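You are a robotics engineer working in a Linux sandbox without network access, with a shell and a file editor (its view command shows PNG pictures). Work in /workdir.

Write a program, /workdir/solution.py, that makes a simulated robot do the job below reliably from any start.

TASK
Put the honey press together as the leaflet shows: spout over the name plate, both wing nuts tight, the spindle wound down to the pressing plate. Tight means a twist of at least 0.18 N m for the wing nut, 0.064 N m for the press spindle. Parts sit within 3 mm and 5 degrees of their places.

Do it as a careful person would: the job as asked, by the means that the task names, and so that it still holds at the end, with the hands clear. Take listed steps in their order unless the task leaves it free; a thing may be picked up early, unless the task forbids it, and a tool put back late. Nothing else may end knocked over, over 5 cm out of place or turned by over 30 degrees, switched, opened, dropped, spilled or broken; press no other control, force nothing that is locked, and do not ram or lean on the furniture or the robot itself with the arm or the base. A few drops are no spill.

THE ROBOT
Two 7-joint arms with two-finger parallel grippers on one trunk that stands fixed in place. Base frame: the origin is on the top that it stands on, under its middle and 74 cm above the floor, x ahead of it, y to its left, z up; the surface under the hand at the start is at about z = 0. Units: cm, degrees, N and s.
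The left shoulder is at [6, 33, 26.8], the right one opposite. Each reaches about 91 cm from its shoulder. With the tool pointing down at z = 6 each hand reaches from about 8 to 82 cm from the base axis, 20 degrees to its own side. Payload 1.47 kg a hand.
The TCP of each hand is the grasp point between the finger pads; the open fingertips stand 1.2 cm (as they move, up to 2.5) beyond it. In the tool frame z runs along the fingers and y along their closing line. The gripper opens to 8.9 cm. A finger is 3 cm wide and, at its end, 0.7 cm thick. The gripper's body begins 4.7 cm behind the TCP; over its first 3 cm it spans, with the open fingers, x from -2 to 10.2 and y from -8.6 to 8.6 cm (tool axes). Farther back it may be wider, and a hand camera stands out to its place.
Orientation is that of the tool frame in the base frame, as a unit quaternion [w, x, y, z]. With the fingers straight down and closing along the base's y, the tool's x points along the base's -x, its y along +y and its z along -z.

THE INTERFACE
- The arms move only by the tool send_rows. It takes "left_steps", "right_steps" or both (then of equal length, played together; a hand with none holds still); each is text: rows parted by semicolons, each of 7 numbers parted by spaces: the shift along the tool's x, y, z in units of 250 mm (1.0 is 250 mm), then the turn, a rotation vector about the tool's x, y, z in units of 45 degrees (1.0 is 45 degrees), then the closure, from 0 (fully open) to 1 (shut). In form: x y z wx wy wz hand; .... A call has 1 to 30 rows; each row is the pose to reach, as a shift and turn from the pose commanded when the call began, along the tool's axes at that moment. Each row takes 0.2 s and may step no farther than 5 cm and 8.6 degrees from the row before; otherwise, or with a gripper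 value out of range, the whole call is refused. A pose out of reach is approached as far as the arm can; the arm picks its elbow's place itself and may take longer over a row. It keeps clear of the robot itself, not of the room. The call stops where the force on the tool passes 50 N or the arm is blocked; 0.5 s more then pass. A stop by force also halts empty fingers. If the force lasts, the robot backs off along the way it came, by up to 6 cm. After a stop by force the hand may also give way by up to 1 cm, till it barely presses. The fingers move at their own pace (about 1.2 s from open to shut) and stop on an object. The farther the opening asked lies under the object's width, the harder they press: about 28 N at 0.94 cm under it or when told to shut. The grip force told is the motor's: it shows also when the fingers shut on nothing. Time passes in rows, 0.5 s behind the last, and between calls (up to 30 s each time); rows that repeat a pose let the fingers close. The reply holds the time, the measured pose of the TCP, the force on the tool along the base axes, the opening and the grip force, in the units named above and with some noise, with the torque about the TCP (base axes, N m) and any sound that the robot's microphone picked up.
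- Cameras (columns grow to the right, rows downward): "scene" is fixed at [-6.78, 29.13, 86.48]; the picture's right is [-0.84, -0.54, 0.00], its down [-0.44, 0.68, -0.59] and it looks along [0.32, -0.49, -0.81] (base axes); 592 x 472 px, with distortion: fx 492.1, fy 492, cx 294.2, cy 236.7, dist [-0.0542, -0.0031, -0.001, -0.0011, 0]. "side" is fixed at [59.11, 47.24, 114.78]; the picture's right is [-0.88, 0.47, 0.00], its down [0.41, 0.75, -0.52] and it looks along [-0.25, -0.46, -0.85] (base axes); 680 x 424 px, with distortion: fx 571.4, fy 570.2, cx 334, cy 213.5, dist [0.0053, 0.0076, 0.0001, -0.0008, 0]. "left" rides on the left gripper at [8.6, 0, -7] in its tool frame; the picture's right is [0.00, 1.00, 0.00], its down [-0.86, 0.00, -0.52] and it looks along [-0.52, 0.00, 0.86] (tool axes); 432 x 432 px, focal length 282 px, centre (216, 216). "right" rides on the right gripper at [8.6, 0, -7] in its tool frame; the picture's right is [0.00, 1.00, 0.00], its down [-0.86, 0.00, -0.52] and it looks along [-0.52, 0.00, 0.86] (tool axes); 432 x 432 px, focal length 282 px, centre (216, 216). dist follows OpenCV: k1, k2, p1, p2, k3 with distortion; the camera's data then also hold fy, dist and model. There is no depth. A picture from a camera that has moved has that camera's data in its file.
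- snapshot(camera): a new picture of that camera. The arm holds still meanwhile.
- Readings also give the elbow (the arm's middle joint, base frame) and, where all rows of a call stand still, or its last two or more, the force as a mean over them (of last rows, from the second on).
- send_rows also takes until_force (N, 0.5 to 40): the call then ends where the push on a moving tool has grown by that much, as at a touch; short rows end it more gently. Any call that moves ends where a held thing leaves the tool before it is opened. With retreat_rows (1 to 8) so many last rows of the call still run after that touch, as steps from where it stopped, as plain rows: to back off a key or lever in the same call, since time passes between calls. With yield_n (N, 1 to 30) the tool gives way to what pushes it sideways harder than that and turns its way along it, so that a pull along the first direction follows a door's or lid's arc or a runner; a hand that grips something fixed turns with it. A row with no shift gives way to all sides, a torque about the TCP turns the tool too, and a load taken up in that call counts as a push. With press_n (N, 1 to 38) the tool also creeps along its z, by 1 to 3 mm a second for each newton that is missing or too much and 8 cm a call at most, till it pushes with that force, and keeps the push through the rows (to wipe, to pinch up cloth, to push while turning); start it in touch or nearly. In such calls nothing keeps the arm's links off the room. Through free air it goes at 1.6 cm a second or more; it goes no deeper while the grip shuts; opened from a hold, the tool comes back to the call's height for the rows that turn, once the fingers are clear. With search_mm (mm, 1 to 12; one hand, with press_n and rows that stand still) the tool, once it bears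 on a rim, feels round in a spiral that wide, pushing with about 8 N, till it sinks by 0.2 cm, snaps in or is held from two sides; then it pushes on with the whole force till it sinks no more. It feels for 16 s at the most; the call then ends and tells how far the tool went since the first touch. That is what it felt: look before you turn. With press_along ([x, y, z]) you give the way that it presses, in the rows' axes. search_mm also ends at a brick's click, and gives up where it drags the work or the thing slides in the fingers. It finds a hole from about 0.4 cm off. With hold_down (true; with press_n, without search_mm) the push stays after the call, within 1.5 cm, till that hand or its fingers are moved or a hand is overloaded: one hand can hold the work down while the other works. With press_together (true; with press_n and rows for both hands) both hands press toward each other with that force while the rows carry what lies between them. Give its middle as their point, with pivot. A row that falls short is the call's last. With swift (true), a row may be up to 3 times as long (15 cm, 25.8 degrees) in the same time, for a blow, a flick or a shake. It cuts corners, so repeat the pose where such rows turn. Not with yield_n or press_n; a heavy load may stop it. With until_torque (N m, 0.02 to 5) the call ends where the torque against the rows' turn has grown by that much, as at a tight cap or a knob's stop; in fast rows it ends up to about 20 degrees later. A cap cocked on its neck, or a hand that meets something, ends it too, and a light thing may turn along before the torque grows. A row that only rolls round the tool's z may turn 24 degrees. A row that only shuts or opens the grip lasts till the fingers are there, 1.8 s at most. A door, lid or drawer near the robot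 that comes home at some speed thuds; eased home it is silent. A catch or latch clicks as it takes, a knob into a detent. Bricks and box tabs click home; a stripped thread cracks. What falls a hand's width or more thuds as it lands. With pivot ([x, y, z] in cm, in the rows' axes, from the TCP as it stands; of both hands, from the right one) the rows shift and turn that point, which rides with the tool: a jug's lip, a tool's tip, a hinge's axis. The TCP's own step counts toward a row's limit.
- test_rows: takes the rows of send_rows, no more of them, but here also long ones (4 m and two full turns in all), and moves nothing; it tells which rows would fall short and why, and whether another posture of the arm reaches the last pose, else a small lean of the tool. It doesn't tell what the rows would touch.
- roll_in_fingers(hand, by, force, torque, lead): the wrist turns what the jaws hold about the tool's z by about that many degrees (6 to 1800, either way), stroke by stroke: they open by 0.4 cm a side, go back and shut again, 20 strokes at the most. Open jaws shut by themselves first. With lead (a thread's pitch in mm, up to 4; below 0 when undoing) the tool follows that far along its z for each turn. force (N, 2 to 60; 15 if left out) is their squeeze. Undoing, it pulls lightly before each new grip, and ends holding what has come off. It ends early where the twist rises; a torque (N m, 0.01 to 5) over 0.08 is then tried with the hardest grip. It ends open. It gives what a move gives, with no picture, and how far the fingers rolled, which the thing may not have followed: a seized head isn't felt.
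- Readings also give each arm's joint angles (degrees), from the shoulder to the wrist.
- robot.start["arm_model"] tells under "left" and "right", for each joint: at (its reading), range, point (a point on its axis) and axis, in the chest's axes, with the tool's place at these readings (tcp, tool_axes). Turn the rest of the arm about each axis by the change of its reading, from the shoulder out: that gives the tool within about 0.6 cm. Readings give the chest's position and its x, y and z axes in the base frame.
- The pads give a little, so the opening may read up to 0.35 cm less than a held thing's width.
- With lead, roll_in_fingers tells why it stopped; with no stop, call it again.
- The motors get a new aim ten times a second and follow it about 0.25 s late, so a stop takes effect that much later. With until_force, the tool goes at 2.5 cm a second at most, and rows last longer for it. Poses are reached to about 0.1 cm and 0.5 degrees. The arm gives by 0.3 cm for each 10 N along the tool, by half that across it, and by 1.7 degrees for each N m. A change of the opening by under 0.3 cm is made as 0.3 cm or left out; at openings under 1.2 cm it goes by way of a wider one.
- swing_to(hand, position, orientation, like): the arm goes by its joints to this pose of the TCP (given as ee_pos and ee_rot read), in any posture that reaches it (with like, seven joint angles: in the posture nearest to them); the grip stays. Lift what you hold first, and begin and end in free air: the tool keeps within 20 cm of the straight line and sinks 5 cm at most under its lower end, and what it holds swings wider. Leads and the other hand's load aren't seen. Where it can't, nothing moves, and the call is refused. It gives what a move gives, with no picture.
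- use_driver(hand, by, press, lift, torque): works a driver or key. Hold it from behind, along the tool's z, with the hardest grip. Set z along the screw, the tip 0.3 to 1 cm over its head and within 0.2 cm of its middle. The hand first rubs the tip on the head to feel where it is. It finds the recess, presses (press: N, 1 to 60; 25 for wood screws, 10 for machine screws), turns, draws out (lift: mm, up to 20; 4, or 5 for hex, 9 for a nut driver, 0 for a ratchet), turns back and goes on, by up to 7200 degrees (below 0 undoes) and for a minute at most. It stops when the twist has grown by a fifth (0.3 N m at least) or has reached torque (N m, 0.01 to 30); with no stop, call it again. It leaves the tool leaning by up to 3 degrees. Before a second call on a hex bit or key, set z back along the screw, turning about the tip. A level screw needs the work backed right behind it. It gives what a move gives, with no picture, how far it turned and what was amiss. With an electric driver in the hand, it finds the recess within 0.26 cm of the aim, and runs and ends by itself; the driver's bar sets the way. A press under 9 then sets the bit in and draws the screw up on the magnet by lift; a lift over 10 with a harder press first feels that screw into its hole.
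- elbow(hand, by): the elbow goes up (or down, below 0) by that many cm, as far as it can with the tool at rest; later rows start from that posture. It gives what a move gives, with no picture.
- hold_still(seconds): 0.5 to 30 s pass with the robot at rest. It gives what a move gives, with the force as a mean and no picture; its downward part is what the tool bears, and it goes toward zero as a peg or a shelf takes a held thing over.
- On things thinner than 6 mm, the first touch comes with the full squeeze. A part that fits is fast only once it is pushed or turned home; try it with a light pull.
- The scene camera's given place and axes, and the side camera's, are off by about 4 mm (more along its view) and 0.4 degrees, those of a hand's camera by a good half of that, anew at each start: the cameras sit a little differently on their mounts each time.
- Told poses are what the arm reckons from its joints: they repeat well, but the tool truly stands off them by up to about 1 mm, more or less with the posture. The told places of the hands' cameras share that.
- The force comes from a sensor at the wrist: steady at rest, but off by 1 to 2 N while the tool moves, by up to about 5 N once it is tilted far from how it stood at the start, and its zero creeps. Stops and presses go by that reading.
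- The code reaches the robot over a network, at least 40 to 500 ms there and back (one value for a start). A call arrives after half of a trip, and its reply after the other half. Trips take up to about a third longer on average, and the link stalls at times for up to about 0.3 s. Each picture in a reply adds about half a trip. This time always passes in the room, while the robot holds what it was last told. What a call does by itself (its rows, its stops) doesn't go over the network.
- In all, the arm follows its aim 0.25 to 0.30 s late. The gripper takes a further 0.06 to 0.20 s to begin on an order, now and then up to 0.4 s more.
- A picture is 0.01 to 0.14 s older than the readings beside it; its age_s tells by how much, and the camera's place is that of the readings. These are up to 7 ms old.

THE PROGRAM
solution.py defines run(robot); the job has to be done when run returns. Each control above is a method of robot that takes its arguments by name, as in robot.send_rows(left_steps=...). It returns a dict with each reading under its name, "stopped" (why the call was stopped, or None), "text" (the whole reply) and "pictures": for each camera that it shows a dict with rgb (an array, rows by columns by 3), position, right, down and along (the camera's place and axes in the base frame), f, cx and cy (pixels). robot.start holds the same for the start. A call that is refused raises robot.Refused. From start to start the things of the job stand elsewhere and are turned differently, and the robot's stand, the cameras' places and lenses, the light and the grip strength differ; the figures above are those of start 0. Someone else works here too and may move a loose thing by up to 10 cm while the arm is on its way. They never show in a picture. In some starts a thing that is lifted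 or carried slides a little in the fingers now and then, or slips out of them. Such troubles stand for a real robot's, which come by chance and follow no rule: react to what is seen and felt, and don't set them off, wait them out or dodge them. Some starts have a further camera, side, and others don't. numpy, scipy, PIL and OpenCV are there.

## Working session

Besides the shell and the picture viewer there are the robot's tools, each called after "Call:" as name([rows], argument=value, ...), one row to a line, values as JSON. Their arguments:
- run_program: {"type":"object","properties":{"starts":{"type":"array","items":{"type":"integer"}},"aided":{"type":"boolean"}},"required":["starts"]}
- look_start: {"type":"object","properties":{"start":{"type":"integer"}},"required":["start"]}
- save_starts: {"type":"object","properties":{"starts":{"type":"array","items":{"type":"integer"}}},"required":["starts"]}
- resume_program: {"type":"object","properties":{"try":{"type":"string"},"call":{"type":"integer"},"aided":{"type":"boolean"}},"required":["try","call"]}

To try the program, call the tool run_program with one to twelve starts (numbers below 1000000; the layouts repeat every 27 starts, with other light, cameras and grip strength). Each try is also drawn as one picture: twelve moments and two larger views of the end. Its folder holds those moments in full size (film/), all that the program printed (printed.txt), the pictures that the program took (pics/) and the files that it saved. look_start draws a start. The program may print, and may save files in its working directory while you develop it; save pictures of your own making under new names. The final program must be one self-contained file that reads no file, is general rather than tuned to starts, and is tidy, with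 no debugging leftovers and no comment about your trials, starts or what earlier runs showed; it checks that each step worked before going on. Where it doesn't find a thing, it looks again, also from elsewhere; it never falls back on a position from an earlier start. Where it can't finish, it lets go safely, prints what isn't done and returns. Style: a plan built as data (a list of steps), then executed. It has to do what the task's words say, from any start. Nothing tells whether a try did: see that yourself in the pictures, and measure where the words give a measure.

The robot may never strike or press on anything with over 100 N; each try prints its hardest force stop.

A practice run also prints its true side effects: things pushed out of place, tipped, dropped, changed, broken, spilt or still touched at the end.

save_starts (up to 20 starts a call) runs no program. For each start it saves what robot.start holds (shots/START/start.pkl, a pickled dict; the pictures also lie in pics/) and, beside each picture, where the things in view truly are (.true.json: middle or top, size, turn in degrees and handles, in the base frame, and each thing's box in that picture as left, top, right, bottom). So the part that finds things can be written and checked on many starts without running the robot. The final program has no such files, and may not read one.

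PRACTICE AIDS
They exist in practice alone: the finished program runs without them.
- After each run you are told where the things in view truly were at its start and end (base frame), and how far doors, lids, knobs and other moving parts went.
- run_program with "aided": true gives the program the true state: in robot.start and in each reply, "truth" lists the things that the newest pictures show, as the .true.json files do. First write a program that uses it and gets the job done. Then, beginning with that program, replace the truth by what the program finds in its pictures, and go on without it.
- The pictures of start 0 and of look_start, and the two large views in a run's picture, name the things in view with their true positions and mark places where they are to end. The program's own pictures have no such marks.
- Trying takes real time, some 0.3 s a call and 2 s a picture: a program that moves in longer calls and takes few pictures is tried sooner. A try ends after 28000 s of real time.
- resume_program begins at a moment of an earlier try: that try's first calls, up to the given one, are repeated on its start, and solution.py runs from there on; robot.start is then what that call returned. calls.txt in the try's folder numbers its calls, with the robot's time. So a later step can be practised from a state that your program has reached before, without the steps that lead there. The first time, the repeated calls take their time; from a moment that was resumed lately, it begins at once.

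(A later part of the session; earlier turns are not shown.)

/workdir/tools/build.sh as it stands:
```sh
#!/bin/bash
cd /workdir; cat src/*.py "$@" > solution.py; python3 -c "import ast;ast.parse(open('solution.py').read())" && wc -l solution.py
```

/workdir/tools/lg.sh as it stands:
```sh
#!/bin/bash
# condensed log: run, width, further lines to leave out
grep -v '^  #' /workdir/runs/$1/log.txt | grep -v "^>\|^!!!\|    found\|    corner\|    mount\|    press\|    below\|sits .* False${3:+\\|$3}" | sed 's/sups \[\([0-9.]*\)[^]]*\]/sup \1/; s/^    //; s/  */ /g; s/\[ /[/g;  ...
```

```bash
cat /tmp/bash_jobs.1000/49ba238e6114/stdout /tmp/bash_jobs.1000/49ba238e6114/stderr; cd /workdir; tools/build.sh dev/aid.py dev/trace.py dev/toss.py
```

```text
0 89s calls 462 swings 55 gap 2.5(wing nutr322) | c5+0 pnR14 c6+0 btR15 c1+0 peR0 c2+0 brR0 c10+10 n1R0 >90/2cm/up2 c4+5 n1R11 >30/1cm/up2 c2+0 n1R0 c7+5 n2R35 >20/7cm/up2 c3+0 n2R0 c11+3 seR29 >74/20cm/up6 c3+0 seR39
1 24s calls 417 swings 55 gap 2.2(e basketr160) | c3+0 pnR0 c8+8 btR29(w0.5) >0/7cm/up2 c8+0 btR14 c3+0 peR0 c2+0 brR0 c5+5 n1R10 >30/7cm/up2 c2+0 n1R0 c8+0 n2R14 c1+0 seR0
2 65s calls 440 swings 67 gap 1.3( the barr393) c9+3 n1R35 >20/4cm/up2 c7+3 n2R35 >30/1cm/up2 | c4+0 pnR0 c7+8 btR14(w0.5) >0/3cm/up2 c8+0 btR14 c4+0 peR15 c2+0 brR0 c2+0 n1R0 c2+0 n2R0 c5+0 seR29
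3 55s calls 446 swings 70 gap 0.7(wing nutr267) c12+4 n1R10 >20/14cm/up2 | c5+0 pnR14 c6+8 btR15(w0.5) >0/3cm/up2 c9+0 btR14 c2+0 peR0 c2+0 brR0 c5+0 n1R0 c9+5 n2R50 >30/9cm/up2 c3+0 n2R0 c1+0 seR1
4 39s calls 439 swings 52 gap 0.5( the barr374) c6+4 n1R10 >30/2cm/up2 | c2+0 pnR0 c5+0 btR0 c1+0 peR0 c3+0 brR0 c5+0 n1R15 c5+5 n2R10 >30/5cm/up2 c3+0 n2R0 c8+6 seR14 >75/23cm/up2 c5+0 seR0
5 49s calls 438 swings 50 gap 1.8(he postsr208) c14+12 n2R0(w1.5) >89/10cm/up6 | c3+0 pnR0 c6+0 btR14 c1+0 peR0 c3+0 brR0 c6+0 n1R15 c7+5 n2R11 >30/11cm/up2 c3+0 n2R0 c6+4 seR14(w1.1) >75/7cm/up2 c4+0 seR29
6 36s calls 427 swings 71 gap 1.9(he postsr213) c8+7 n1R19 >30/8cm/up2 | c4+0 pnR0 c7+0 btR15 c1+0 peR0 c2+0 brR0 c9+0 n1R29 c7+5 n2R9 >30/5cm/up2 c3+0 n2R0 c8+0 seR0
7 37s calls 433 swings 44 gap 1.8( the barr364) | c7+0 pnR14 c7+8 btR14(w0.5) >0/3cm/up2 c9+0 btR14 c1+0 peR0 c2+0 brR0 c7+5 n1R30 >10/4cm/up2 c3+0 n1R0 c5+0 n2R0 c8+6 seR0 >69/14cm/up2 c6+0 seR0
8 25s calls 418 swings 55 gap 1.9(wing nutr301) | c4+0 pnR0 c3+0 btR0 c3+0 peR15 c2+0 brR0 c5+5 n1R10 >30/11cm/up2 c3+0 n1R0 c6+5 n2R20 >10/2cm/up2 c8+0 n2R14 c5+0 seR14
9 50s calls 432 swings 44 gap 2.4(wing nutr236) c7+7 n2R10 >30/5cm/up2 | c3+0 pnR0 c7+0 btR14 c2+0 peR0 c2+0 brR0 c8+5 n1R20 >30/6cm/up2 c2+0 n1R0 c7+0 n2R29 c9+3 seR15 >69/29cm/up2 c3+0 seR40
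10 75s calls 432 swings 38 gap 1.7(wing nutr239) c29+12 n2R34(w1.6) >91/45cm/up20 | c5+0 pnR0 c7+0 btR14 c4+0 peR0 c3+0 brR0 c7+5 n1R0 >30/9cm/up2 c3+0 n1R0 c7+5 n2R9 >30/2cm/up2 c2+0 n2R0 c1+0 seR1
11 26s calls 424 swings 68 gap 1.5(wing nutr297) c11+3 n1R30 >30/4cm/up2 | c5+0 pnR15 c17+0 btR14 c1+0 peR0 c2+0 brR0 c3+0 n1R0 c9+5 n2R0 >30/4cm/up2 c4+0 n2R0 c1+0 seR0
12 54s calls 467 swings 68 gap 0.8(wing nutr238) c17+12 n2R29(w3.2) >89/29cm/up6 | c3+0 pnR0 c7+0 btR15 c2+0 peR0 c4+0 brR0 c16+15 n1R0 >89/9cm/up2 c10+5 n1R11 >30/8cm/up2 c4+0 n1R14 c6+5 n2R10 >30/7cm/up2 c3+0 n2R0 c4+0 seR0
13 48s calls 455 swings 44 gap 1.5(he postsr228) c18+11 n1R29(w3.9) >90/24cm/up20 c13+13 n2R0 >90/5cm/up2 | c4+0 pnR14 c8+0 btR14 c3+0 peR0 c3+0 brR0 c5+5 n1R11 >30/7cm/up2 c3+0 n1R0 c7+5 n2R11 >30/13cm/up2 c3+0 n2R0 c1+0 seR0
14 45s calls 437 swings 49 gap 1.0(ame plater78) | c8+0 pnR14 c11+0 btR14 c3+0 peR0 c2+0 brR0 c6+9 n1R15(w1.2) >90/16cm/up2 c5+5 n1R11 >30/1cm/up2 c3+0 n1R0 c6+5 n2R10 >30/7cm/up2 c3+0 n2R0 c1+0 seR1
15 105s calls 434 swings 44 gap 3.1(wing nutr314) c10+12 n1R14(w3.9) >90/28cm/up6 | c4+0 pnR14 c7+0 btR15 c2+0 peR0 c2+0 brR0 c4+5 n1R11 >30/1cm/up2 c3+0 n1R0 c6+5 n2R10 >30/9cm/up2 c2+0 n2R0 c1+0 seR0
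16 46s calls 456 swings 45 gap 2.1(wing nutr336) c7+9 n1R0(w1.2) >90/22cm/up2 c23+4 seR14(w3.9) >69/33cm/up20 | c3+0 pnR0 c8+0 btR14 c2+0 peR0 c2+0 brR0 c3+5 n1R11 >30/1cm/up2 c2+0 n1R0 c6+5 n2R10 >30/11cm/up2 c2+0 n2R0 c4+0 seR39
17 29s calls 429 swings 38 gap 2.2(he postsr181) | c6+0 pnR14 c9+0 btR14 c1+0 peR0 c2+0 brR0 c5+9 n1R15(w2.2) >91/6cm/up2 c4+5 n1R10 >30/1cm/up2 c2+0 n1R0 c8+5 n2R35 >30/16cm/up2 c3+0 n2R0 c1+0 seR0
18 59s calls 420 swings 61 gap 1.2( the panr136) c11+2 n1L0 >30/15cm/up2 | c5+0 pnR14 c2+0 btR0 c4+0 peR14 c3+0 brR0 c2+0 n1R0 c15+5 n2R0 >30/28cm/up20 c9+0 n2R14 c5+0 seR14
19 33s calls 381 swings 24 gap 2.5(he postsr207) c17+2 n2R49 >20/26cm/up6 | c8+0 pnR14 c7+0 btR14 c2+0 peR0 c2+0 brR0 c7+0 n1R15 c2+0 n2R0 c1+0 seR0
20 50s calls 448 swings 70 gap 2.5(e basketr157) c7+8 n1R15(w2.2) >90/22cm/up2 | c5+0 pnR14 c7+0 btR15 c1+0 peR0 c2+0 brR0 c3+5 n1L10 >30/1cm/up2 c5+0 n1R15 c10+5 n2L10 >20/15cm/up2 c2+0 n2R0 c14+0 seR39
21 50s calls 444 swings 65 gap 2.1(hin reachr51) | c5+0 pnR15 c9+0 btR14 c2+0 peR0 c2+0 brR0 c14+10 n1R0 >90/22cm/up2 c5+5 n1R11 >30/1cm/up2 c3+0 n1R0 c8+5 n2R29 >30/12cm/up2 c3+0 n2R0 c1+0 seR0
22 110s calls 432 swings 41 gap 2.3(ame plater98) c12+13 n2R0(w1.2) >90/11cm/up2 | c8+0 pnR15 c4+0 btR0 c2+0 peR0 c1+0 brR0 c4+5 n1R9 >30/10cm/up2 c3+0 n1R0 c7+5 n2R11 >30/13cm/up2 c2+0 n2R0 c1+0 seR0
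23 40s calls 435 swings 49 gap 1.9(wing nutr316) | c8+0 pnR15 c7+9 btR14(w0.5) >0/3cm/up2 c9+0 btR14 c2+0 peR0 c2+0 brR0 c6+5 n1R29 >10/7cm/up2 c3+0 n1R0 c8+5 n2R10 >30/1cm/up2 c2+0 n2R0 c1+0 seR0
24 44s calls 440 swings 57 gap 1.7(wing nutr344) c11+3 n2R20 >30/4cm/up2 | c3+0 pnR14 c6+8 btR29(w0.5) >0/3cm/up2 c9+0 btR14 c1+0 peR0 c4+0 brR0 c5+5 n1R20 >20/9cm/up2 c2+0 n1R0 c2+0 n2R0 c4+0 seR15
25 36s calls 433 swings 38 gap 1.3(wing nutr248) c11+9 n1R0 >90/10cm/up2 | c3+0 pnR15 c4+0 btR0 c2+0 peR0 c2+0 brR0 c4+5 n1R11 >30/1cm/up2 c2+0 n1R0 c5+5 n2R30 >10/5cm/up2 c3+0 n2R0 c3+0 seR29
26 73s calls 410 swings 40 gap 1.6(e basketr175) c22+5 n1R9 >30/10cm/up20 | c6+0 pnR14 c3+0 btR0 c3+0 peR0 c2+0 brR0 c6+0 n1R14 c5+5 n2R9 >30/3cm/up2 c2+0 n2R0 c1+0 seR0

real	13m30.413s
user	22m53.851s
sys	0m9.192s
2283 solution.py
```

Call:
run_program(starts=[7,10,13,19,25,237,228,216,22,2], aided=true)

```text
start 7: the program ran to its end; ended at 1396 s after 959 calls; force stops 0; side effects: none; picture: runs/033_start7/film.png
truly, at the start (base frame, cm): drip pan middle [15.4, 2.8, 1.5], turned 68.0 degrees; comb basket middle [16.6, -22.8, 4.0], turned -115.0 degrees; pressing plate middle [37.3, -41.3, 2.4], turned 35.0 degrees; cross bar middle [35.9, 11.4, 1.2], turned -80.0 degrees; wing nut middle [33.7, -31.2, 0.9], turned 2.0 degrees; wing nut middle [47.2, -19.3, 1.9], turned 178.0 degrees; press spindle middle [44.7, -9.8, 2.0], turned 147.0 degrees; honey press leaflet middle [61.5, -17.2, 13.3], turned -90.0 degrees; spindle rest middle [47.4, -14.3, 2.0], turned -92.0 degrees; honey press frame middle [33.0, -15.5, 8.0], turned -90.0 degrees; feed lid middle [41.5, 34.0, 5.0], turned 90.0 degrees
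truly, at the end (base frame, cm): drip pan middle [31.4, -15.5, 3.3], turned -91.0 degrees; comb basket middle [23.1, 13.8, 4.3], turned -180.0 degrees; pressing plate middle [37.3, -41.3, 2.4], turned 35.0 degrees; cross bar middle [44.8, 11.6, 1.5], turned -139.0 degrees; wing nut middle [33.7, -31.2, 0.9], turned 2.0 degrees; wing nut middle [47.2, -19.3, 1.9], turned 178.0 degrees; press spindle middle [44.7, -9.8, 2.0], turned 147.0 degrees; cone strainer middle [27.0, 34.5, 4.0], turned -90.0 degrees; feed lid middle [41.5, 34.0, 5.0], turned 90.0 degrees; pulp cup middle [21.5, 46.5, 4.0], turned -90.0 degrees; honey press frame middle [33.0, -15.5, 8.0], turned -90.0 degrees; spindle rest middle [47.4, -14.3, 2.0], turned -92.0 degrees; juicer auger middle [45.5, 47.0, 4.1], turned -90.0 degrees
toss basket: the basket is no longer where it was
look: the basket is no longer where it was
stand the basket in the pan: the basket is no longer where it was
stand the basket in the pan: the basket is no longer where it was
stand the basket in the pan: the basket is no longer where it was
stand the basket in the pan: the basket is no longer where it was
stand the basket in the pan: the basket is no longer where it was
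stand the basket in the pan: the basket is no longer where it was
stand the basket in the pan: the basket is no longer where it was
stand the basket in the pan: the basket is no longer where it was
stand the basket in the pan: the basket is no longer where it was
stand the basket in the pan: the basket is no longer where it was
Not done: stand the basket in the pan; lay the pressing plate in the basket; put the cross bar on the posts; start the first wing nut; tighten the first wing nut; start the second wing nut; tighten the second wing nut; start the spindle in the bar; wind the spindle down to the plate; look the press over
calls 959 cpu 174

start 10: the program ran to its end; ended at 2724 s after 1734 calls; force stops 0; side effects: none; picture: runs/033_start10/film.png
truly, at the start (base frame, cm): drip pan middle [17.6, -0.5, 1.5], turned 165.0 degrees; comb basket middle [20.1, -47.6, 4.0], turned -6.0 degrees; pressing plate middle [36.5, -42.9, 2.4], turned -27.0 degrees; cross bar middle [35.8, -3.6, 1.2], turned -100.0 degrees; wing nut middle [43.0, -9.3, 0.9], turned -78.0 degrees; wing nut middle [15.9, -27.8, 0.9], turned -92.0 degrees; press spindle middle [41.1, -23.1, 5.4], turned 86.0 degrees; honey press leaflet middle [55.9, -29.2, 13.3], turned -90.0 degrees; spindle rest middle [41.1, -23.1, 2.0], turned -94.0 degrees; honey press frame middle [28.0, -25.5, 8.0], turned -90.0 degrees; feed lid middle [36.5, 24.0, 5.0], turned 90.0 degrees; cone strainer middle [22.0, 24.5, 4.0], turned -90.0 degrees
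truly, at the end (base frame, cm): drip pan middle [26.5, -25.5, 3.3], turned -93.0 degrees; comb basket middle [28.0, -25.4, 6.2], turned -4.0 degrees; pressing plate middle [28.0, -25.5, 9.8], turned 33.0 degrees; cross bar middle [28.0, -25.4, 14.7], turned -90.0 degrees; wing nut middle [28.0, -33.3, 16.1], turned 91.0 degrees; wing nut middle [28.0, -17.7, 16.1], turned -118.0 degrees; press spindle middle [28.0, -25.4, 16.9], turned -113.0 degrees; honey press frame middle [28.0, -25.5, 8.0], turned -90.0 degrees; spindle rest middle [40.9, -23.2, 2.0], turned -94.0 degrees; honey press leaflet middle [55.9, -29.2, 13.3], turned -90.0 degrees; juicer leaflet middle [56.9, 49.5, 13.3], turned -90.0 degrees
toss basket: the basket is no longer where it was
toss spindle: the right arm was stopped in row 3 (right hand): the held thing left the tool
toss spindle: something is in the way of the right hand
toss bar: the right arm was stopped in row 2 (right hand): the held thing left the tool
toss bar: the right arm was stopped in row 2 (right hand): the held thing left the tool
start the first wing nut: the right arm was stopped in row 11 (right hand): the held thing left the tool
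start the first wing nut: the right arm was stopped in row 9 (right hand): the held thing left the tool
The honey press is assembled.
calls 1734 cpu 289

start 13: the program ran to its end; ended at 2220 s after 1407 calls; force stops 0; side effects: none; picture: runs/033_start13/film.png
truly, at the start (base frame, cm): drip pan middle [21.2, 2.2, 1.5], turned -86.0 degrees; comb basket middle [15.9, -50.1, 4.0], turned 59.0 degrees; pressing plate middle [31.6, -48.2, 2.4], turned -119.0 degrees; cross bar middle [42.7, -8.3, 1.2], turned -81.0 degrees; wing nut middle [17.9, -28.1, 0.9], turned -88.0 degrees; wing nut middle [41.5, -39.8, 0.9], turned 167.0 degrees; press spindle middle [42.1, -28.1, 5.4], turned 89.0 degrees; honey press leaflet middle [56.9, -25.5, 13.3], turned -90.0 degrees; spindle rest middle [42.1, -28.1, 2.0], turned -91.0 degrees; honey press frame middle [28.0, -25.5, 8.0], turned -90.0 degrees; feed lid middle [36.5, 24.0, 5.0], turned 90.0 degrees; cone strainer middle [22.0, 24.5, 4.0], turned -90.0 degrees
truly, at the end (base frame, cm): drip pan middle [26.5, -25.5, 3.3], turned -89.0 degrees; comb basket middle [28.0, -25.5, 6.2], turned 149.0 degrees; pressing plate middle [28.1, -25.5, 9.8], turned -179.0 degrees; cross bar middle [28.0, -25.6, 14.7], turned 90.0 degrees; wing nut middle [28.0, -17.7, 16.1], turned -172.0 degrees; wing nut middle [28.0, -33.3, 16.1], turned 117.0 degrees; press spindle middle [28.0, -25.6, 16.9], turned 29.0 degrees; honey press frame middle [28.0, -25.5, 8.0], turned -90.0 degrees; spindle rest middle [42.1, -28.1, 2.0], turned -91.0 degrees; honey press leaflet middle [56.9, -25.5, 13.3], turned -90.0 degrees; juicer leaflet middle [56.9, 49.5, 13.3], turned -90.0 degrees
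toss bar: the bar is no longer where it was
The honey press is assembled.
calls 1407 cpu 190

start 19: the program ran to its end; ended at 2364 s after 1279 calls; force stops 0; side effects: none; picture: runs/033_start19/film.png
truly, at the start (base frame, cm): drip pan middle [18.9, -2.9, 1.5], turned 7.0 degrees; comb basket middle [19.2, -46.0, 4.0], turned 133.0 degrees; pressing plate middle [33.0, -48.1, 2.4], turned -136.0 degrees; cross bar middle [47.6, -2.2, 1.2], turned -82.0 degrees; wing nut middle [45.2, -23.8, 1.9], turned 173.0 degrees; wing nut middle [20.6, -25.7, 0.9], turned -139.0 degrees; press spindle middle [44.6, -28.8, 5.4], turned 83.0 degrees; honey press frame middle [33.0, -25.5, 8.0], turned -90.0 degrees; honey press leaflet middle [61.9, -25.5, 13.3], turned -90.0 degrees; spindle rest middle [44.6, -28.8, 2.0], turned -97.0 degrees; feed lid middle [41.5, 24.0, 5.0], turned 90.0 degrees; cone strainer middle [27.0, 24.5, 4.0], turned -90.0 degrees
truly, at the end (base frame, cm): drip pan middle [31.5, -25.4, 3.3], turned -90.0 degrees; comb basket middle [32.9, -25.5, 6.2], turned 104.0 degrees; pressing plate middle [33.1, -25.5, 9.8], turned -136.0 degrees; cross bar middle [33.1, -25.5, 14.7], turned -90.0 degrees; wing nut middle [33.0, -33.3, 16.1], turned 94.0 degrees; wing nut middle [33.0, -17.7, 16.1], turned -173.0 degrees; press spindle middle [33.1, -25.5, 16.9], turned 32.0 degrees; honey press frame middle [33.0, -25.5, 8.0], turned -90.0 degrees; spindle rest middle [44.6, -28.8, 2.0], turned -97.0 degrees; honey press leaflet middle [61.9, -25.5, 13.3], turned -90.0 degrees
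The honey press is assembled.
calls 1279 cpu 137

start 25: the program ran to its end; ended at 1456 s after 1013 calls; force stops 0; side effects: none; picture: runs/033_start25/film.png
truly, at the start (base frame, cm): drip pan middle [12.9, -15.0, 1.5], turned -58.0 degrees; comb basket middle [23.5, -60.1, 4.0], turned 23.0 degrees; pressing plate middle [39.4, -58.0, 2.4], turned -137.0 degrees; cross bar middle [39.1, -4.9, 1.2], turned -111.0 degrees; wing nut middle [48.6, -8.5, 0.9], turned 77.0 degrees; wing nut middle [38.0, -47.4, 0.9], turned -22.0 degrees; press spindle middle [44.9, -29.5, 2.1], turned 146.0 degrees; feed lid middle [41.5, 19.0, 5.0], turned 90.0 degrees; honey press leaflet middle [61.9, -30.5, 13.3], turned -90.0 degrees; cone strainer middle [27.0, 19.5, 4.0], turned -90.0 degrees; spindle rest middle [47.1, -37.0, 2.0], turned -79.0 degrees; honey press frame middle [33.0, -30.5, 8.0], turned -90.0 degrees
truly, at the end (base frame, cm): drip pan middle [31.6, -30.5, 3.3], turned -89.0 degrees; comb basket middle [13.3, -51.0, 4.3], turned -90.0 degrees; pressing plate middle [39.4, -58.0, 2.4], turned -137.0 degrees; cross bar middle [34.5, -4.6, 1.2], turned -104.0 degrees; wing nut middle [49.0, 0.7, 0.9], turned 79.0 degrees; wing nut middle [38.0, -47.4, 0.9], turned -22.0 degrees; press spindle middle [44.8, -29.6, 2.1], turned 151.0 degrees; honey press frame middle [33.0, -30.5, 8.0], turned -90.0 degrees; spindle rest middle [47.1, -37.0, 2.0], turned -79.0 degrees; juicer base middle [33.0, 44.5, 7.6], turned -90.0 degrees
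toss spindle: something is in the way of the right hand
toss spindle: something is in the way of the right hand
stand the basket in the pan: the basket is no longer where it was
stand the basket in the pan: the basket is no longer where it was
stand the basket in the pan: the basket is no longer where it was
stand the basket in the pan: the basket is no longer where it was
stand the basket in the pan: something is in the way of the right hand
stand the basket in the pan: the basket is no longer where it was
stand the basket in the pan: the basket is no longer where it was
stand the basket in the pan: the basket is no longer where it was
stand the basket in the pan: the basket is no longer where it was
stand the basket in the pan: the basket is no longer where it was
Not done: stand the basket in the pan; lay the pressing plate in the basket; put the cross bar on the posts; start the first wing nut; tighten the first wing nut; start the second wing nut; tighten the second wing nut; start the spindle in the bar; wind the spindle down to the plate; look the press over
calls 1013 cpu 206

start 237: the program ran to its end; ended at 2769 s after 1719 calls; force stops 0; side effects: none; picture: runs/033_start237/film.png
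truly, at the start (base frame, cm): drip pan middle [32.7, 18.2, 1.5], turned 15.0 degrees; comb basket middle [14.9, -17.9, 4.0], turned -8.0 degrees; pressing plate middle [40.4, -29.1, 2.4], turned -116.0 degrees; cross bar middle [45.4, 9.6, 1.2], turned -93.0 degrees; wing nut middle [47.3, -3.9, 0.9], turned 77.0 degrees; wing nut middle [31.2, -41.3, 0.9], turned 132.0 degrees; press spindle middle [44.0, -14.6, 5.4], turned 93.0 degrees; spindle rest middle [44.0, -14.6, 2.0], turned -87.0 degrees; honey press frame middle [33.0, -10.5, 8.0], turned -90.0 degrees; honey press leaflet middle [61.8, -8.8, 13.3], turned -90.0 degrees; feed lid middle [41.5, 39.0, 5.0], turned 90.0 degrees; cone strainer middle [27.0, 39.5, 4.0], turned -90.0 degrees
truly, at the end (base frame, cm): drip pan middle [31.5, -10.4, 3.3], turned -90.0 degrees; comb basket middle [33.0, -10.4, 6.2], turned -102.0 degrees; pressing plate middle [33.0, -10.5, 9.8], turned -56.0 degrees; cross bar middle [32.9, -10.4, 14.7], turned 90.0 degrees; wing nut middle [33.0, -2.7, 16.1], turned 97.0 degrees; wing nut middle [33.0, -18.3, 16.1], turned 151.0 degrees; press spindle middle [32.9, -10.4, 16.9], turned 0.0 degrees; honey press frame middle [33.0, -10.5, 8.0], turned -90.0 degrees; spindle rest middle [43.9, -14.6, 2.0], turned -87.0 degrees; honey press leaflet middle [61.8, -8.8, 13.3], turned -90.0 degrees; feed lid middle [41.5, 39.0, 5.0], turned 90.0 degrees
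toss bar: the right arm was stopped in row 1 (right hand): the held thing left the tool
put the cross bar on the posts: the left arm was stopped in row 6 (left hand): the held thing left the tool
start the first wing nut: the right arm was stopped in row 6 (right hand): the held thing left the tool
start the second wing nut: the right arm was stopped in row 5 (right hand): the held thing left the tool
The honey press is assembled.
calls 1719 cpu 206

start 228: the program ran to its end; ended at 2614 s after 1406 calls; force stops 0; side effects: none; picture: runs/033_start228/film.png
truly, at the start (base frame, cm): drip pan middle [15.0, 18.3, 1.5], turned -110.0 degrees; comb basket middle [23.5, -40.9, 4.0], turned -68.0 degrees; pressing plate middle [38.0, -34.9, 2.4], turned -99.0 degrees; cross bar middle [14.3, -8.6, 1.2], turned -85.0 degrees; wing nut middle [47.0, -43.1, 0.9], turned -17.0 degrees; wing nut middle [11.3, -23.4, 0.9], turned 24.0 degrees; press spindle middle [37.7, 3.1, 1.7], turned 117.0 degrees; honey press leaflet middle [56.0, -16.9, 13.3], turned -90.0 degrees; spindle rest middle [41.2, -18.5, 2.0], turned -90.0 degrees; honey press frame middle [28.0, -15.5, 8.0], turned -90.0 degrees; feed lid middle [36.5, 34.0, 5.0], turned 90.0 degrees
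truly, at the end (base frame, cm): drip pan middle [26.6, -15.6, 3.3], turned -88.0 degrees; comb basket middle [28.1, -15.5, 6.2], turned 22.0 degrees; pressing plate middle [28.0, -15.5, 9.8], turned 21.0 degrees; cross bar middle [28.0, -15.5, 14.7], turned -90.0 degrees; wing nut middle [28.0, -23.3, 16.1], turned -84.0 degrees; wing nut middle [11.5, -27.2, 0.9], turned -161.0 degrees; press spindle middle [36.4, 2.4, 4.6], turned -64.0 degrees; honey press frame middle [28.0, -15.5, 8.0], turned -90.0 degrees; spindle rest middle [41.2, -18.5, 2.0], turned -90.0 degrees; honey press leaflet middle [56.0, -16.9, 13.3], turned -90.0 degrees; feed lid middle [36.5, 34.0, 5.0], turned 90.0 degrees
see that the second wing nut stays within reach: the right arm was stopped in row 2 (right hand): the held thing left the tool
start the first wing nut: the right arm was stopped in row 3 (right hand): the held thing left the tool
start the second wing nut: there is no way to get the nut to its place
start the second wing nut: there is no way to get the nut to its place
start the second wing nut: there is no way to get the nut to its place
start the second wing nut: there is no way to get the nut to its place
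start the second wing nut: there is no way to get the nut to its place
start the second wing nut: there is no way to get the nut to its place
start the second wing nut: there is no way to get the nut to its place
start the second wing nut: there is no way to get the nut to its place
start the second wing nut: there is no way to get the nut to its place
start the second wing nut: there is no way to get the nut to its place
Not done: start the second wing nut; tighten the second wing nut; start the spindle in the bar; wind the spindle down to the plate; look the press over
calls 1406 cpu 284

start 216: the program ran to its end; ended at 2625 s after 1613 calls; force stops 0; side effects: none; picture: runs/033_start216/film.png
truly, at the start (base frame, cm): drip pan middle [20.1, 10.4, 1.5], turned 114.0 degrees; comb basket middle [26.6, -36.8, 4.0], turned 175.0 degrees; pressing plate middle [38.5, -33.1, 2.4], turned -133.0 degrees; cross bar middle [44.2, 7.6, 1.2], turned 81.0 degrees; wing nut middle [36.3, 8.3, 0.9], turned -5.0 degrees; wing nut middle [38.0, -23.3, 0.9], turned -21.0 degrees; press spindle middle [18.7, -15.6, 1.7], turned 1.0 degrees; honey press frame middle [33.0, -10.5, 8.0], turned -90.0 degrees; honey press leaflet middle [61.2, -9.3, 13.3], turned -89.0 degrees; spindle rest middle [46.2, -13.5, 2.0], turned -90.0 degrees; feed lid middle [41.5, 39.0, 5.0], turned 90.0 degrees
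truly, at the end (base frame, cm): drip pan middle [31.4, -10.5, 3.3], turned -91.0 degrees; comb basket middle [33.0, -10.6, 6.2], turned 22.0 degrees; pressing plate middle [33.0, -10.5, 9.8], turned -73.0 degrees; cross bar middle [33.0, -10.5, 14.7], turned 90.0 degrees; wing nut middle [33.0, -2.7, 16.1], turned 93.0 degrees; wing nut middle [33.0, -18.3, 16.1], turned 5.0 degrees; press spindle middle [33.0, -10.5, 16.9], turned -118.0 degrees; honey press frame middle [33.0, -10.5, 8.0], turned -90.0 degrees; spindle rest middle [46.2, -13.5, 2.0], turned -90.0 degrees; honey press leaflet middle [61.2, -9.3, 13.3], turned -89.0 degrees; feed lid middle [41.5, 39.0, 5.0], turned 90.0 degrees
toss bar: the right arm was stopped in row 10 (right hand): the held thing left the tool
set the drip pan in the frame, spout over the name plate: the right arm was stopped in row 11 (right hand): the held thing left the tool
lay the pressing plate in the basket: the right arm was stopped in row 7 (right hand): the held thing left the tool
start the second wing nut: the right arm was stopped in row 11 (right hand): the held thing left the tool
The honey press is assembled.
calls 1613 cpu 207

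start 22: the program ran to its end; ended at 2432 s after 1402 calls; force stops 0; side effects: none; picture: runs/033_start22/film.png
truly, at the start (base frame, cm): drip pan middle [29.5, 4.8, 1.5], turned -71.0 degrees; comb basket middle [27.1, -50.7, 4.0], turned 89.0 degrees; pressing plate middle [39.9, -52.3, 2.4], turned -11.0 degrees; cross bar middle [45.1, 0.3, 1.2], turned -93.0 degrees; wing nut middle [42.6, -42.7, 0.9], turned -87.0 degrees; wing nut middle [36.8, -40.0, 0.9], turned -165.0 degrees; press spindle middle [44.3, -27.5, 5.4], turned 84.0 degrees; honey press frame middle [33.0, -25.5, 8.0], turned -90.0 degrees; spindle rest middle [44.3, -27.5, 2.0], turned -96.0 degrees; honey press leaflet middle [60.6, -30.4, 13.3], turned -90.0 degrees; feed lid middle [41.5, 24.0, 5.0], turned 90.0 degrees; cone strainer middle [27.0, 24.5, 4.0], turned -90.0 degrees
truly, at the end (base frame, cm): drip pan middle [31.5, -25.5, 3.3], turned -89.0 degrees; comb basket middle [33.0, -25.5, 6.2], turned -70.0 degrees; pressing plate middle [33.0, -25.6, 9.8], turned 19.0 degrees; cross bar middle [33.0, -25.5, 14.7], turned -90.0 degrees; wing nut middle [33.0, -33.3, 16.1], turned -117.0 degrees; wing nut middle [33.0, -17.7, 16.1], turned 154.0 degrees; press spindle middle [33.0, -25.5, 16.9], turned -119.0 degrees; honey press frame middle [33.0, -25.5, 8.0], turned -90.0 degrees; spindle rest middle [44.2, -27.5, 2.0], turned -95.0 degrees; honey press leaflet middle [60.6, -30.4, 13.3], turned -90.0 degrees; juicer base middle [33.0, 49.5, 7.6], turned -90.0 degrees; juicer auger middle [45.5, 37.0, 4.1], turned -90.0 degrees
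The honey press is assembled.
calls 1402 cpu 295

start 2: the program ran to its end; ended at 2834 s after 1750 calls; force stops 0; side effects: none; picture: runs/033_start2/film.png
truly, at the start (base frame, cm): drip pan middle [19.6, 10.3, 1.5], turned 168.0 degrees; comb basket middle [14.4, -20.7, 4.0], turned 2.0 degrees; pressing plate middle [28.7, -32.6, 2.4], turned 28.0 degrees; cross bar middle [37.0, 13.9, 1.2], turned 85.0 degrees; wing nut middle [46.3, -31.4, 0.9], turned -131.0 degrees; wing nut middle [38.5, -29.0, 0.9], turned 145.0 degrees; press spindle middle [46.1, -5.5, 2.0], turned -145.0 degrees; honey press leaflet middle [61.9, -10.5, 13.3], turned -90.0 degrees; spindle rest middle [46.2, -13.5, 2.0], turned -90.0 degrees; honey press frame middle [33.0, -10.5, 8.0], turned -90.0 degrees
truly, at the end (base frame, cm): drip pan middle [31.6, -10.4, 3.3], turned -90.0 degrees; comb basket middle [33.0, -10.5, 6.2], turned 129.0 degrees; pressing plate middle [33.0, -10.5, 9.8], turned 20.0 degrees; cross bar middle [33.0, -10.4, 14.7], turned 90.0 degrees; wing nut middle [33.0, -18.3, 16.1], turned -86.0 degrees; wing nut middle [33.0, -2.7, 16.1], turned 64.0 degrees; press spindle middle [33.0, -10.4, 16.9], turned 174.0 degrees; honey press frame middle [33.0, -10.5, 8.0], turned -90.0 degrees; spindle rest middle [46.2, -13.5, 2.0], turned -90.0 degrees; honey press leaflet middle [61.9, -10.5, 13.3], turned -90.0 degrees; feed lid middle [41.5, 39.0, 5.0], turned 90.0 degrees
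lay the pressing plate in the basket: the right arm was stopped in row 5 (right hand): the held thing left the tool
start the first wing nut: the right arm was stopped in row 3 (right hand): the held thing left the tool
start the second wing nut: the left arm was stopped in row 3 (left hand): the held thing left the tool
start the second wing nut: the right arm was stopped in row 8 (right hand): the held thing left the tool
start the second wing nut: the fingers did not close on the nut
start the second wing nut: the right arm was stopped in row 4 (right hand): the held thing left the tool
The honey press is assembled.
calls 1750 cpu 346
```

```bash
cd /workdir; for s in 7 25; do echo "== $s"; tools/lg.sh 033_start$s 140 refit | head -60; done
```

```text
== 7
inspected basket [16.64 -22.79 0.05] h0.0 l0.3 sup 0.60 n342 err[0.04 0.01 0.05] dh-65.0
errand basket 24 spot right tilt 45 w8.6 q [37. -42. 25. 142. -12. 113. 139.] lift 2 to [13.37 -13.81 4.23] h90.0 l80.0 r0
TOSS basket True
!! run_errand: the basket is no longer where it was
inspected basket [17.19 -13.15 -0.02] h-0.0 l0.0 sup 0.62 n324 err[-0.01 -0.05 -0.02] dh-65.0
errand basket 24 spot right tilt 30 w8.6 q [-9. -54. 60. 129. 19. 103. -59.] lift 6 to [23.19 20.15 4.28] h-0.0 l85.0 r0
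TOSS basket True
!! inspect: the basket is no longer where it was
inspected spindle [40.46 -10.08 0.37] h88.6 l68.6 r-13 sup 0.47 n181 err[-1.9 3.32 0.02] dh-58.4
inspected spindle [40.45 -10.09 0.39] h89.1 l68.8 r-13 sup 0.48 n178 err[-1.91 3.31 0.03] dh-57.9
errand spindle 1051 spot none
TOSS spindle False
inspected spindle [40.45 -10.09 0.39] h112.7 l68.7 r39 sup 0.47 n182 err[-1.91 3.31 0.04] dh-34.3
inspected bar [35.87 11.4 0.08] h99.8 l0.1 sup 0.64 n427 err[-0.03 0. 0.08] dh-0.2
errand bar 670 spot right tilt 30 w2.7 q [40. 28. 7. 76. 20. 95. 50.] lift 2 to [45.87 10.2 1.42] h39.8 l72.0 r0
TOSS bar True
inspected bar [45.54 10.68 1.55] h-138.7 l90.0 r-0 sup 0.65 n379 err[-0.04 -0.02 0.05] dh0.3
inspected nut 1 [33.66 -30.07 0.98] h2.4 l89.3 r-1 sup 0.53 n159 err[-0. 0.03 0.08] dh0.4
errand nut 1 14 spot right tilt 30 w4.0 q [-65. -39. 36. 145. 43. 93. 40.] lift 2 to [33.87 -34.27 0.15] h-87.6 l10.0
inspected nut 2 [47.24 -19.27 0.83] h-2.3 l0.4 sup 0.64 n154 err[0.04 0.03 0.03] dh-0.3
errand nut 2 16 seat right tilt 15 w1.8 q [-66. -63. 65. 131. 59. 75. -22.]
inspected spindle [40.44 -10.15 0.36] h89.8 l68.3 r-12 sup 0.42 n174 err[-1.93 3.25 0.] dh-57.2
errand spindle 10 seat none
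errand spindle 10 spot none
errand spindle 1047 spot right tilt 0 w4.8 q [-77. -48. 80. 105. 47. 88. 141.] lift 2 to [37.61 3.26 0.37] h119.8 l68.3 r-12
errand spindle 10 seat right tilt 0 w4.7 q [-75. -53. 89. 89. 53. 91. 160.]
inspected pan [14.01 3.38 0.04] h-22.0 l0.1 sup 0.57 n622 err[0. 0.02 0.04] dh-0.0
errand pan 160 seat right tilt 15 w0.4 q [-7. -53. 55. 138. 56. 77. 107.]
in hand pan [14.1 3.43 20.41] h-21.1 l0.3 sup 0.47 n240 d [-0. -0.05 -0. -0.12 -0.41 -0.25] err[-0.01 0.07 0.01] dh0.9
in hand pan [33.05 -15.43 20.42] h-179.7 l0.3 sup 0.47 n274 d [0.01 -0.06 -0.01 -0.1 -0.54 -0.36] err[0.05 -0.01 -0.08] dh1.3
in hand pan [33.08 -15.5 2.8] h179.5 l0.2 sup 0.47 n268 d [0.01 -0.05 -0.02 -0.14 -0.53 -0.08] err[0.08 -0.04 -0.] dh1.5
in hand pan [32.91 -15.56 2.94] h-179.9 l0.1 sup 0.48 n265 d [0.01 -0.05 -0.02 -0.13 -0.53 -0.14] err[0.11 -0.03 -0.06] dh1.1
inspected pan [32.89 -15.56 1.85] h179.1 l0.2 sup 0.60 n618 err[-0.01 -0.04 0.05] dh0.1
sits pan True
!! sits: the basket is no longer where it was
!! sits: the basket is no longer where it was
!! sits: the basket is no longer where it was
!! sits: the basket is no longer where it was
!! sits: the basket is no longer where it was
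!! sits: the basket is no longer where it was
!! sits: the basket is no longer where it was
!! sits: the basket is no longer where it was
!! sits: the basket is no longer where it was
!! sits: the basket is no longer where it was
== 25
inspected basket [23.56 -60.1 0.04] h0.0 l0.2 sup 0.60 n318 err[0.06 0. 0.04] dh-23.0
errand basket 24 spot right tilt 15 w8.6 q [-3. -56. -30. 149. -40. 79. -106.] lift 2 to [20.84 -51.1 4.28] h-90.0 l85.0 r0
TOSS basket True
inspected basket [13.81 -55.02 2.36] h175.4 l74.3 r-13 sup 0.35 n394 err[-3.49 -4.02 -1.94] dh85.4
inspected spindle [43.31 -25.55 0.41] h27.1 l68.3 r10 sup 0.49 n203 err[0.79 7.49 0.03] dh61.1
inspected spindle [43.31 -25.59 0.36] h27.5 l68.3 r11 sup 0.48 n204 err[0.8 7.45 -0.02] dh61.5
errand spindle 1049 spot right tilt 30 w1.1 q [18. -17. 4. 137. -33. 64. -76.] lift 2 to [45.58 -15.11 9.4] h-2.5 l162.0 r3
TOSS spindle True
!! run_errand: something is in the way of the right hand
inspected spindle [42.97 -25.69 0.34] h31.0 l67.8 r15 sup 0.45 n181 err[0.29 7.6 -0.01] dh59.0
inspected spindle [42.99 -25.66 0.32] h29.9 l67.9 r12 sup 0.47 n181 err[0.31 7.63 -0.03] dh57.9
errand spindle 1038 spot right tilt 50 w1.1 q [22. -14. 10. 140. -51. 71. 122.] lift 2 to [45.28 -15.11 9.41] h-0.1 l162.0 r5
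TOSS spindle True
!! run_errand: something is in the way of the right hand
inspected spindle [43.06 -25.71 0.38] h31.5 l67.7 r15 sup 0.48 n197 err[0.33 7.62 -0.] dh60.5
inspected bar [39.15 -4.89 0.06] h68.9 l0.1 sup 0.68 n424 err[0.05 0.01 0.06] dh-0.1
errand bar 666 spot right tilt 30 w2.7 q [50. -3. 5. 118. -29. 76. -63.] lift 2 to [34.75 -4.35 1.36] h68.9 l66.0 r0
TOSS bar True
inspected bar [34.63 -4.57 0.04] h76.3 l0.1 sup 0.68 n426 err[0.13 0.03 0.04] dh0.3
inspected nut 1 [47.65 -8.27 1.01] h76.7 l90.1 r-0 sup 0.59 n157 err[0.13 -0.02 0.11] dh-0.3
errand nut 1 14 spot none
errand nut 1 14 spot none
errand nut 1 14 spot right tilt 0 w4.0 q [49. 6. -20. 111. 2. 64. -139.] lift 2 to [41.9 -2.33 0.89] h76.7 l90.1 r-0
errand nut 1 3 spot right tilt 11 w4.0 q [46. -4. -10. 123. 8. 53. 45.] lift 2 to [42.61 -2.49 0.44] h76.7 l30.0
errand nut 1 3 spot right tilt 11 w4.0 q [49. 10. -8. 102. -5. 77. 56.] lift 2 to [42.73 -2.28 0.44] h46.8 l30.0
errand nut 1 14 spot none
errand nut 1 14 spot right tilt 0 w4.0 q [30. 5. -1. 111. -0. 64. -137.] lift 2 to [47.9 0.67 0.89] h76.7 l90.1 r-0
errand nut 1 3 spot right tilt 11 w4.0 q [37. 9. -2. 108. 9. 56. 43.] lift 2 to [48.61 0.51 0.44] h76.7 l30.0
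errand nut 1 3 spot right tilt 11 w4.0 q [15. 27. 33. 84. -20. 84. 64.] lift 2 to [48.61 0.5 0.44] h76.8 l30.0
inspected nut 1 [48.03 0.88 0.91] h78.3 l90.2 r-19 sup 0.59 n154 err[0.11 -0.03 0.01] dh-0.7
errand nut 1 3 spot right tilt 11 w4.0 q [15. 27. 34. 82. -21. 85. 63.] lift 2 to [48.75 0.74 0.44] h78.3 l30.0
inspected nut 2 [38.51 -46.39 0.93] h-22.4 l89.9 r0 sup 0.58 n158 err[0.1 -0.01 0.03] dh-0.4
errand nut 2 14 spot right tilt 30 w4.0 q [-10. -19. -30. 135. 20. 72. 66.] lift 2 to [35.22 -50.48 0.15] h-82.4 l10.0
inspected spindle [43.11 -25.69 0.28] h31.6 l67.6 r17 sup 0.46 n197 err[0.38 7.64 -0.09] dh60.6
errand spindle 10 seat right tilt 30 w4.7 q [84. -37. -82. 114. -8. 82. -105.]
inspected pan [14.25 -14.17 0.04] h-148.2 l0.2 sup 0.60 n543 err[0.08 0.03 0.04] dh-0.2
errand pan 160 seat right tilt 15 w0.4 q [63. -36. 3. 145. -8. 83. -40.]
in hand pan [14.24 -14.23 20.27] h-147.4 l0.3 sup 0.5 n294 d [0.02 -0.05 0.1 -0.12 -0.14 -0.37] err[-0.01 -0.05 -0.03] dh-0.4
in hand pan [33.18 -30.44 20.39] h179.9 l0.0 sup 0.46 n301 d [0.02 -0.05 0.09 -0.1 -0.13 -0.36] err[-0.02 0.06 -0.01] dh-0.1
in hand pan [33.14 -30.64 2.66] h179.9 l2.5 sup 0.55 n200 d [-0.01 -0.15 0.17 -2.56 0.47 -0.35] err[0.04 -0.07 -0.04] dh-1.1
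in hand pan [33.12 -30.56 3.04] h179.9 l0.2 sup 0.54 n320 d [-0.01 -0.15 0.17 -2.63 0.45 -0.32] err[0.02 0.02 -0.06] dh-1.1
inspected pan [33.2 -30.56 1.86] h-179.5 l0.1 sup 0.64 n588 err[0.1 -0.08 0.06] dh-0.5
sits pan True
!! sits: the basket is no longer where it was
!! sits: the basket is no longer where it was
!! sits: the basket is no longer where it was
inspected basket [12.41 -46.56 4.32] h-173.0 l90.2 r-0 sup 0.34 n208 err[-4.89 4.44 0.02] dh-83.0
errand basket 12 spot right tilt 20 w8.6 q [-13. -54. -44. 140. -21. 100. -135.] lift 2 to [17.02 -50.39 1.47] h97.0 l20.0
!! run_errand: the basket is no longer where it was
inspected basket [13.73 -45.61 3.3] h-0.7 l88.3 r-6 sup 0.38 n212 err[-3.57 5.39 -1.] dh89.3
errand basket 12 spot right tilt 20 w8.6 q [-18. -53. -41. 142. -17. 98. -131.] lift 2 to [17.66 -50.19 1.47] h-120.7 l20.0
!! run_errand: something is in the way of the right hand
!! sits: the basket is no longer where it was
!! sits: the basket is no longer where it was
!! sits: the basket is no longer where it was
!! sits: the basket is no longer where it was
inspected basket [15.09 -46.51 3.85] h-12.7 l85.6 r-5 sup 0.35 n209 err[-2.21 4.49 -0.45] dh77.3
errand basket 12 spot right tilt 15 w8.6 q [-110. -52. 24. 147. 20. 98. 5.] lift 2 to [17.8 -50.53 0.75] h-102.7 l10.0
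!! run_errand: the basket is no longer where it was
```

```bash
cd /workdir && tools/lg.sh 033_start228 150 'refit\|in hand' | grep -n -i "nut 2\|spindle\|^!" | head -70
```

```text
5:inspected spindle [35.64 7.13 0.48] h27.4 l74.9 r-1 sup 0.44 n200 err[1.9 6.05 -0.03] dh-89.6
6:inspected spindle [35.62 7.13 0.38] h27.2 l74.7 r-1 sup 0.40 n219 err[1.87 6.05 -0.13] dh-89.8
7:errand spindle 991 spot right tilt 30 w4.9 q [-56. -38. 98. 103. 9. 79. -79.] lift 2 to [35.03 5.48 9.36] h27.2 l162.0 r-0
8:TOSS spindle True
9:inspected spindle [36.45 2.47 9.14] h25.0 l179.9 r-0 sup 0.40 n336 err[0.05 0.07 -0.06] dh89.0
38:inspected nut 2 [10.87 -22.38 0.91] h23.0 l90.3 r-0 sup 0.51 n116 err[0.01 0.02 0.01] dh-1.0
39:errand nut 2 14 spot none
40:errand nut 2 14 spot none
41:errand nut 2 14 spot none
42:errand nut 2 603 spot right tilt 30 w3.4 q [24. -54. 31. 151. 10. 107. -30.] lift 6 to [17.45 7.45 0.9] h-7.0 l90.3 r-0
43:errand nut 2 3 spot right tilt 11 w4.0 q [5. -38. 63. 129. 25. 68. 151.] lift 2 to [17.36 -2.27 0.44] h-7.1 l30.0
44:errand nut 2 3 spot right tilt 11 w4.0 q [36. -13. 29. 126. 18. 70. 155.] lift 2 to [37.87 15.08 0.44] h113.1 l30.0
45:errand nut 2 14 spot none
46:errand nut 2 14 spot none
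47:errand nut 2 603 spot right tilt 30 w3.4 q [24. -54. 31. 152. 10. 105. -30.] lift 6 to [17.45 7.45 0.9] h-7.0 l90.3 r-0
48:errand nut 2 3 spot right tilt 11 w4.0 q [5. -38. 63. 129. 25. 68. 151.] lift 2 to [17.36 -2.27 0.44] h-7.1 l30.0
49:errand nut 2 3 spot right tilt 11 w4.0 q [36. -13. 29. 126. 18. 70. 155.] lift 2 to [37.87 15.08 0.44] h113.1 l30.0
50:!! run_errand: the right arm was stopped in row 2 (right hand): the held thing left the tool
51:inspected nut 2 [11.86 -28.24 0.79] h-160.4 l89.1 r16 sup 0.54 n108 err[0. 0. -0.11] dh0.6
52:errand nut 2 3 spot none
53:errand nut 2 3 spot none
54:errand nut 2 3 spot none
55:errand nut 2 347 spot none
56:errand nut 2 3 spot none
57:errand nut 2 3 spot none
58:errand nut 2 347 spot none
59:errand nut 2 3 spot none
60:errand nut 2 3 spot none
61:errand nut 2 347 spot none
62:inspected spindle [36.42 2.49 9.2] h25.9 l179.8 r0 sup 0.43 n340 err[0.02 0.09 -0.] dh89.9
63:errand spindle 5463 spot right tilt 50 w1.1 q [27. 0. -1. 119. 50. 79. -118.] lift 2 to [31.76 8.93 4.54] h25.9 l105.0 r0
84:!! run_errand: the right arm was stopped in row 3 (right hand): the held thing left the tool
91:inspected nut 2 [11.86 -28.21 0.84] h-160.6 l90.4 r16 sup 0.55 n106 err[0. 0.03 -0.06] dh0.4
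92:errand nut 2 3 spot none
93:errand nut 2 3 spot none
94:errand nut 2 3 spot none
95:errand nut 2 406 spot none
96:errand nut 2 3 spot none
97:errand nut 2 3 spot none
98:errand nut 2 3 spot none
99:errand nut 2 406 spot none
100:inspected nut 2 [11.89 -28.21 0.83] h-160.3 l89.0 r16 sup 0.54 n107 err[0.03 0.03 -0.07] dh0.7
101:errand nut 2 3 spot none
102:errand nut 2 3 spot none
103:errand nut 2 3 spot none
104:errand nut 2 412 spot none
105:errand nut 2 3 spot none
106:errand nut 2 3 spot none
107:errand nut 2 3 spot none
108:errand nut 2 412 spot none
109:inspected nut 2 [11.83 -28.23 0.81] h-161.1 l90.9 r16 sup 0.53 n106 err[-0.02 0.01 -0.09] dh-0.1
110:errand nut 2 3 spot none
111:errand nut 2 3 spot none
112:errand nut 2 3 spot none
113:errand nut 2 367 spot none
114:errand nut 2 3 spot none
115:errand nut 2 3 spot none
116:errand nut 2 3 spot none
117:errand nut 2 367 spot none
118:inspected nut 2 [11.88 -28.25 0.85] h-160.8 l91.2 r16 sup 0.50 n106 err[0.02 -0.01 -0.05] dh0.2
119:errand nut 2 3 spot none
120:errand nut 2 3 spot none
121:errand nut 2 3 spot none
122:errand nut 2 368 spot none
123:errand nut 2 3 spot none
124:errand nut 2 3 spot none
125:errand nut 2 3 spot none
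126:errand nut 2 368 spot none
127:inspected nut 2 [11.82 -28.27 0.78] h-161.6 l89.9 r17 sup 0.57 n104 err[-0.04 -0.03 -0.12] dh-0.6
128:errand nut 2 3 spot none
```

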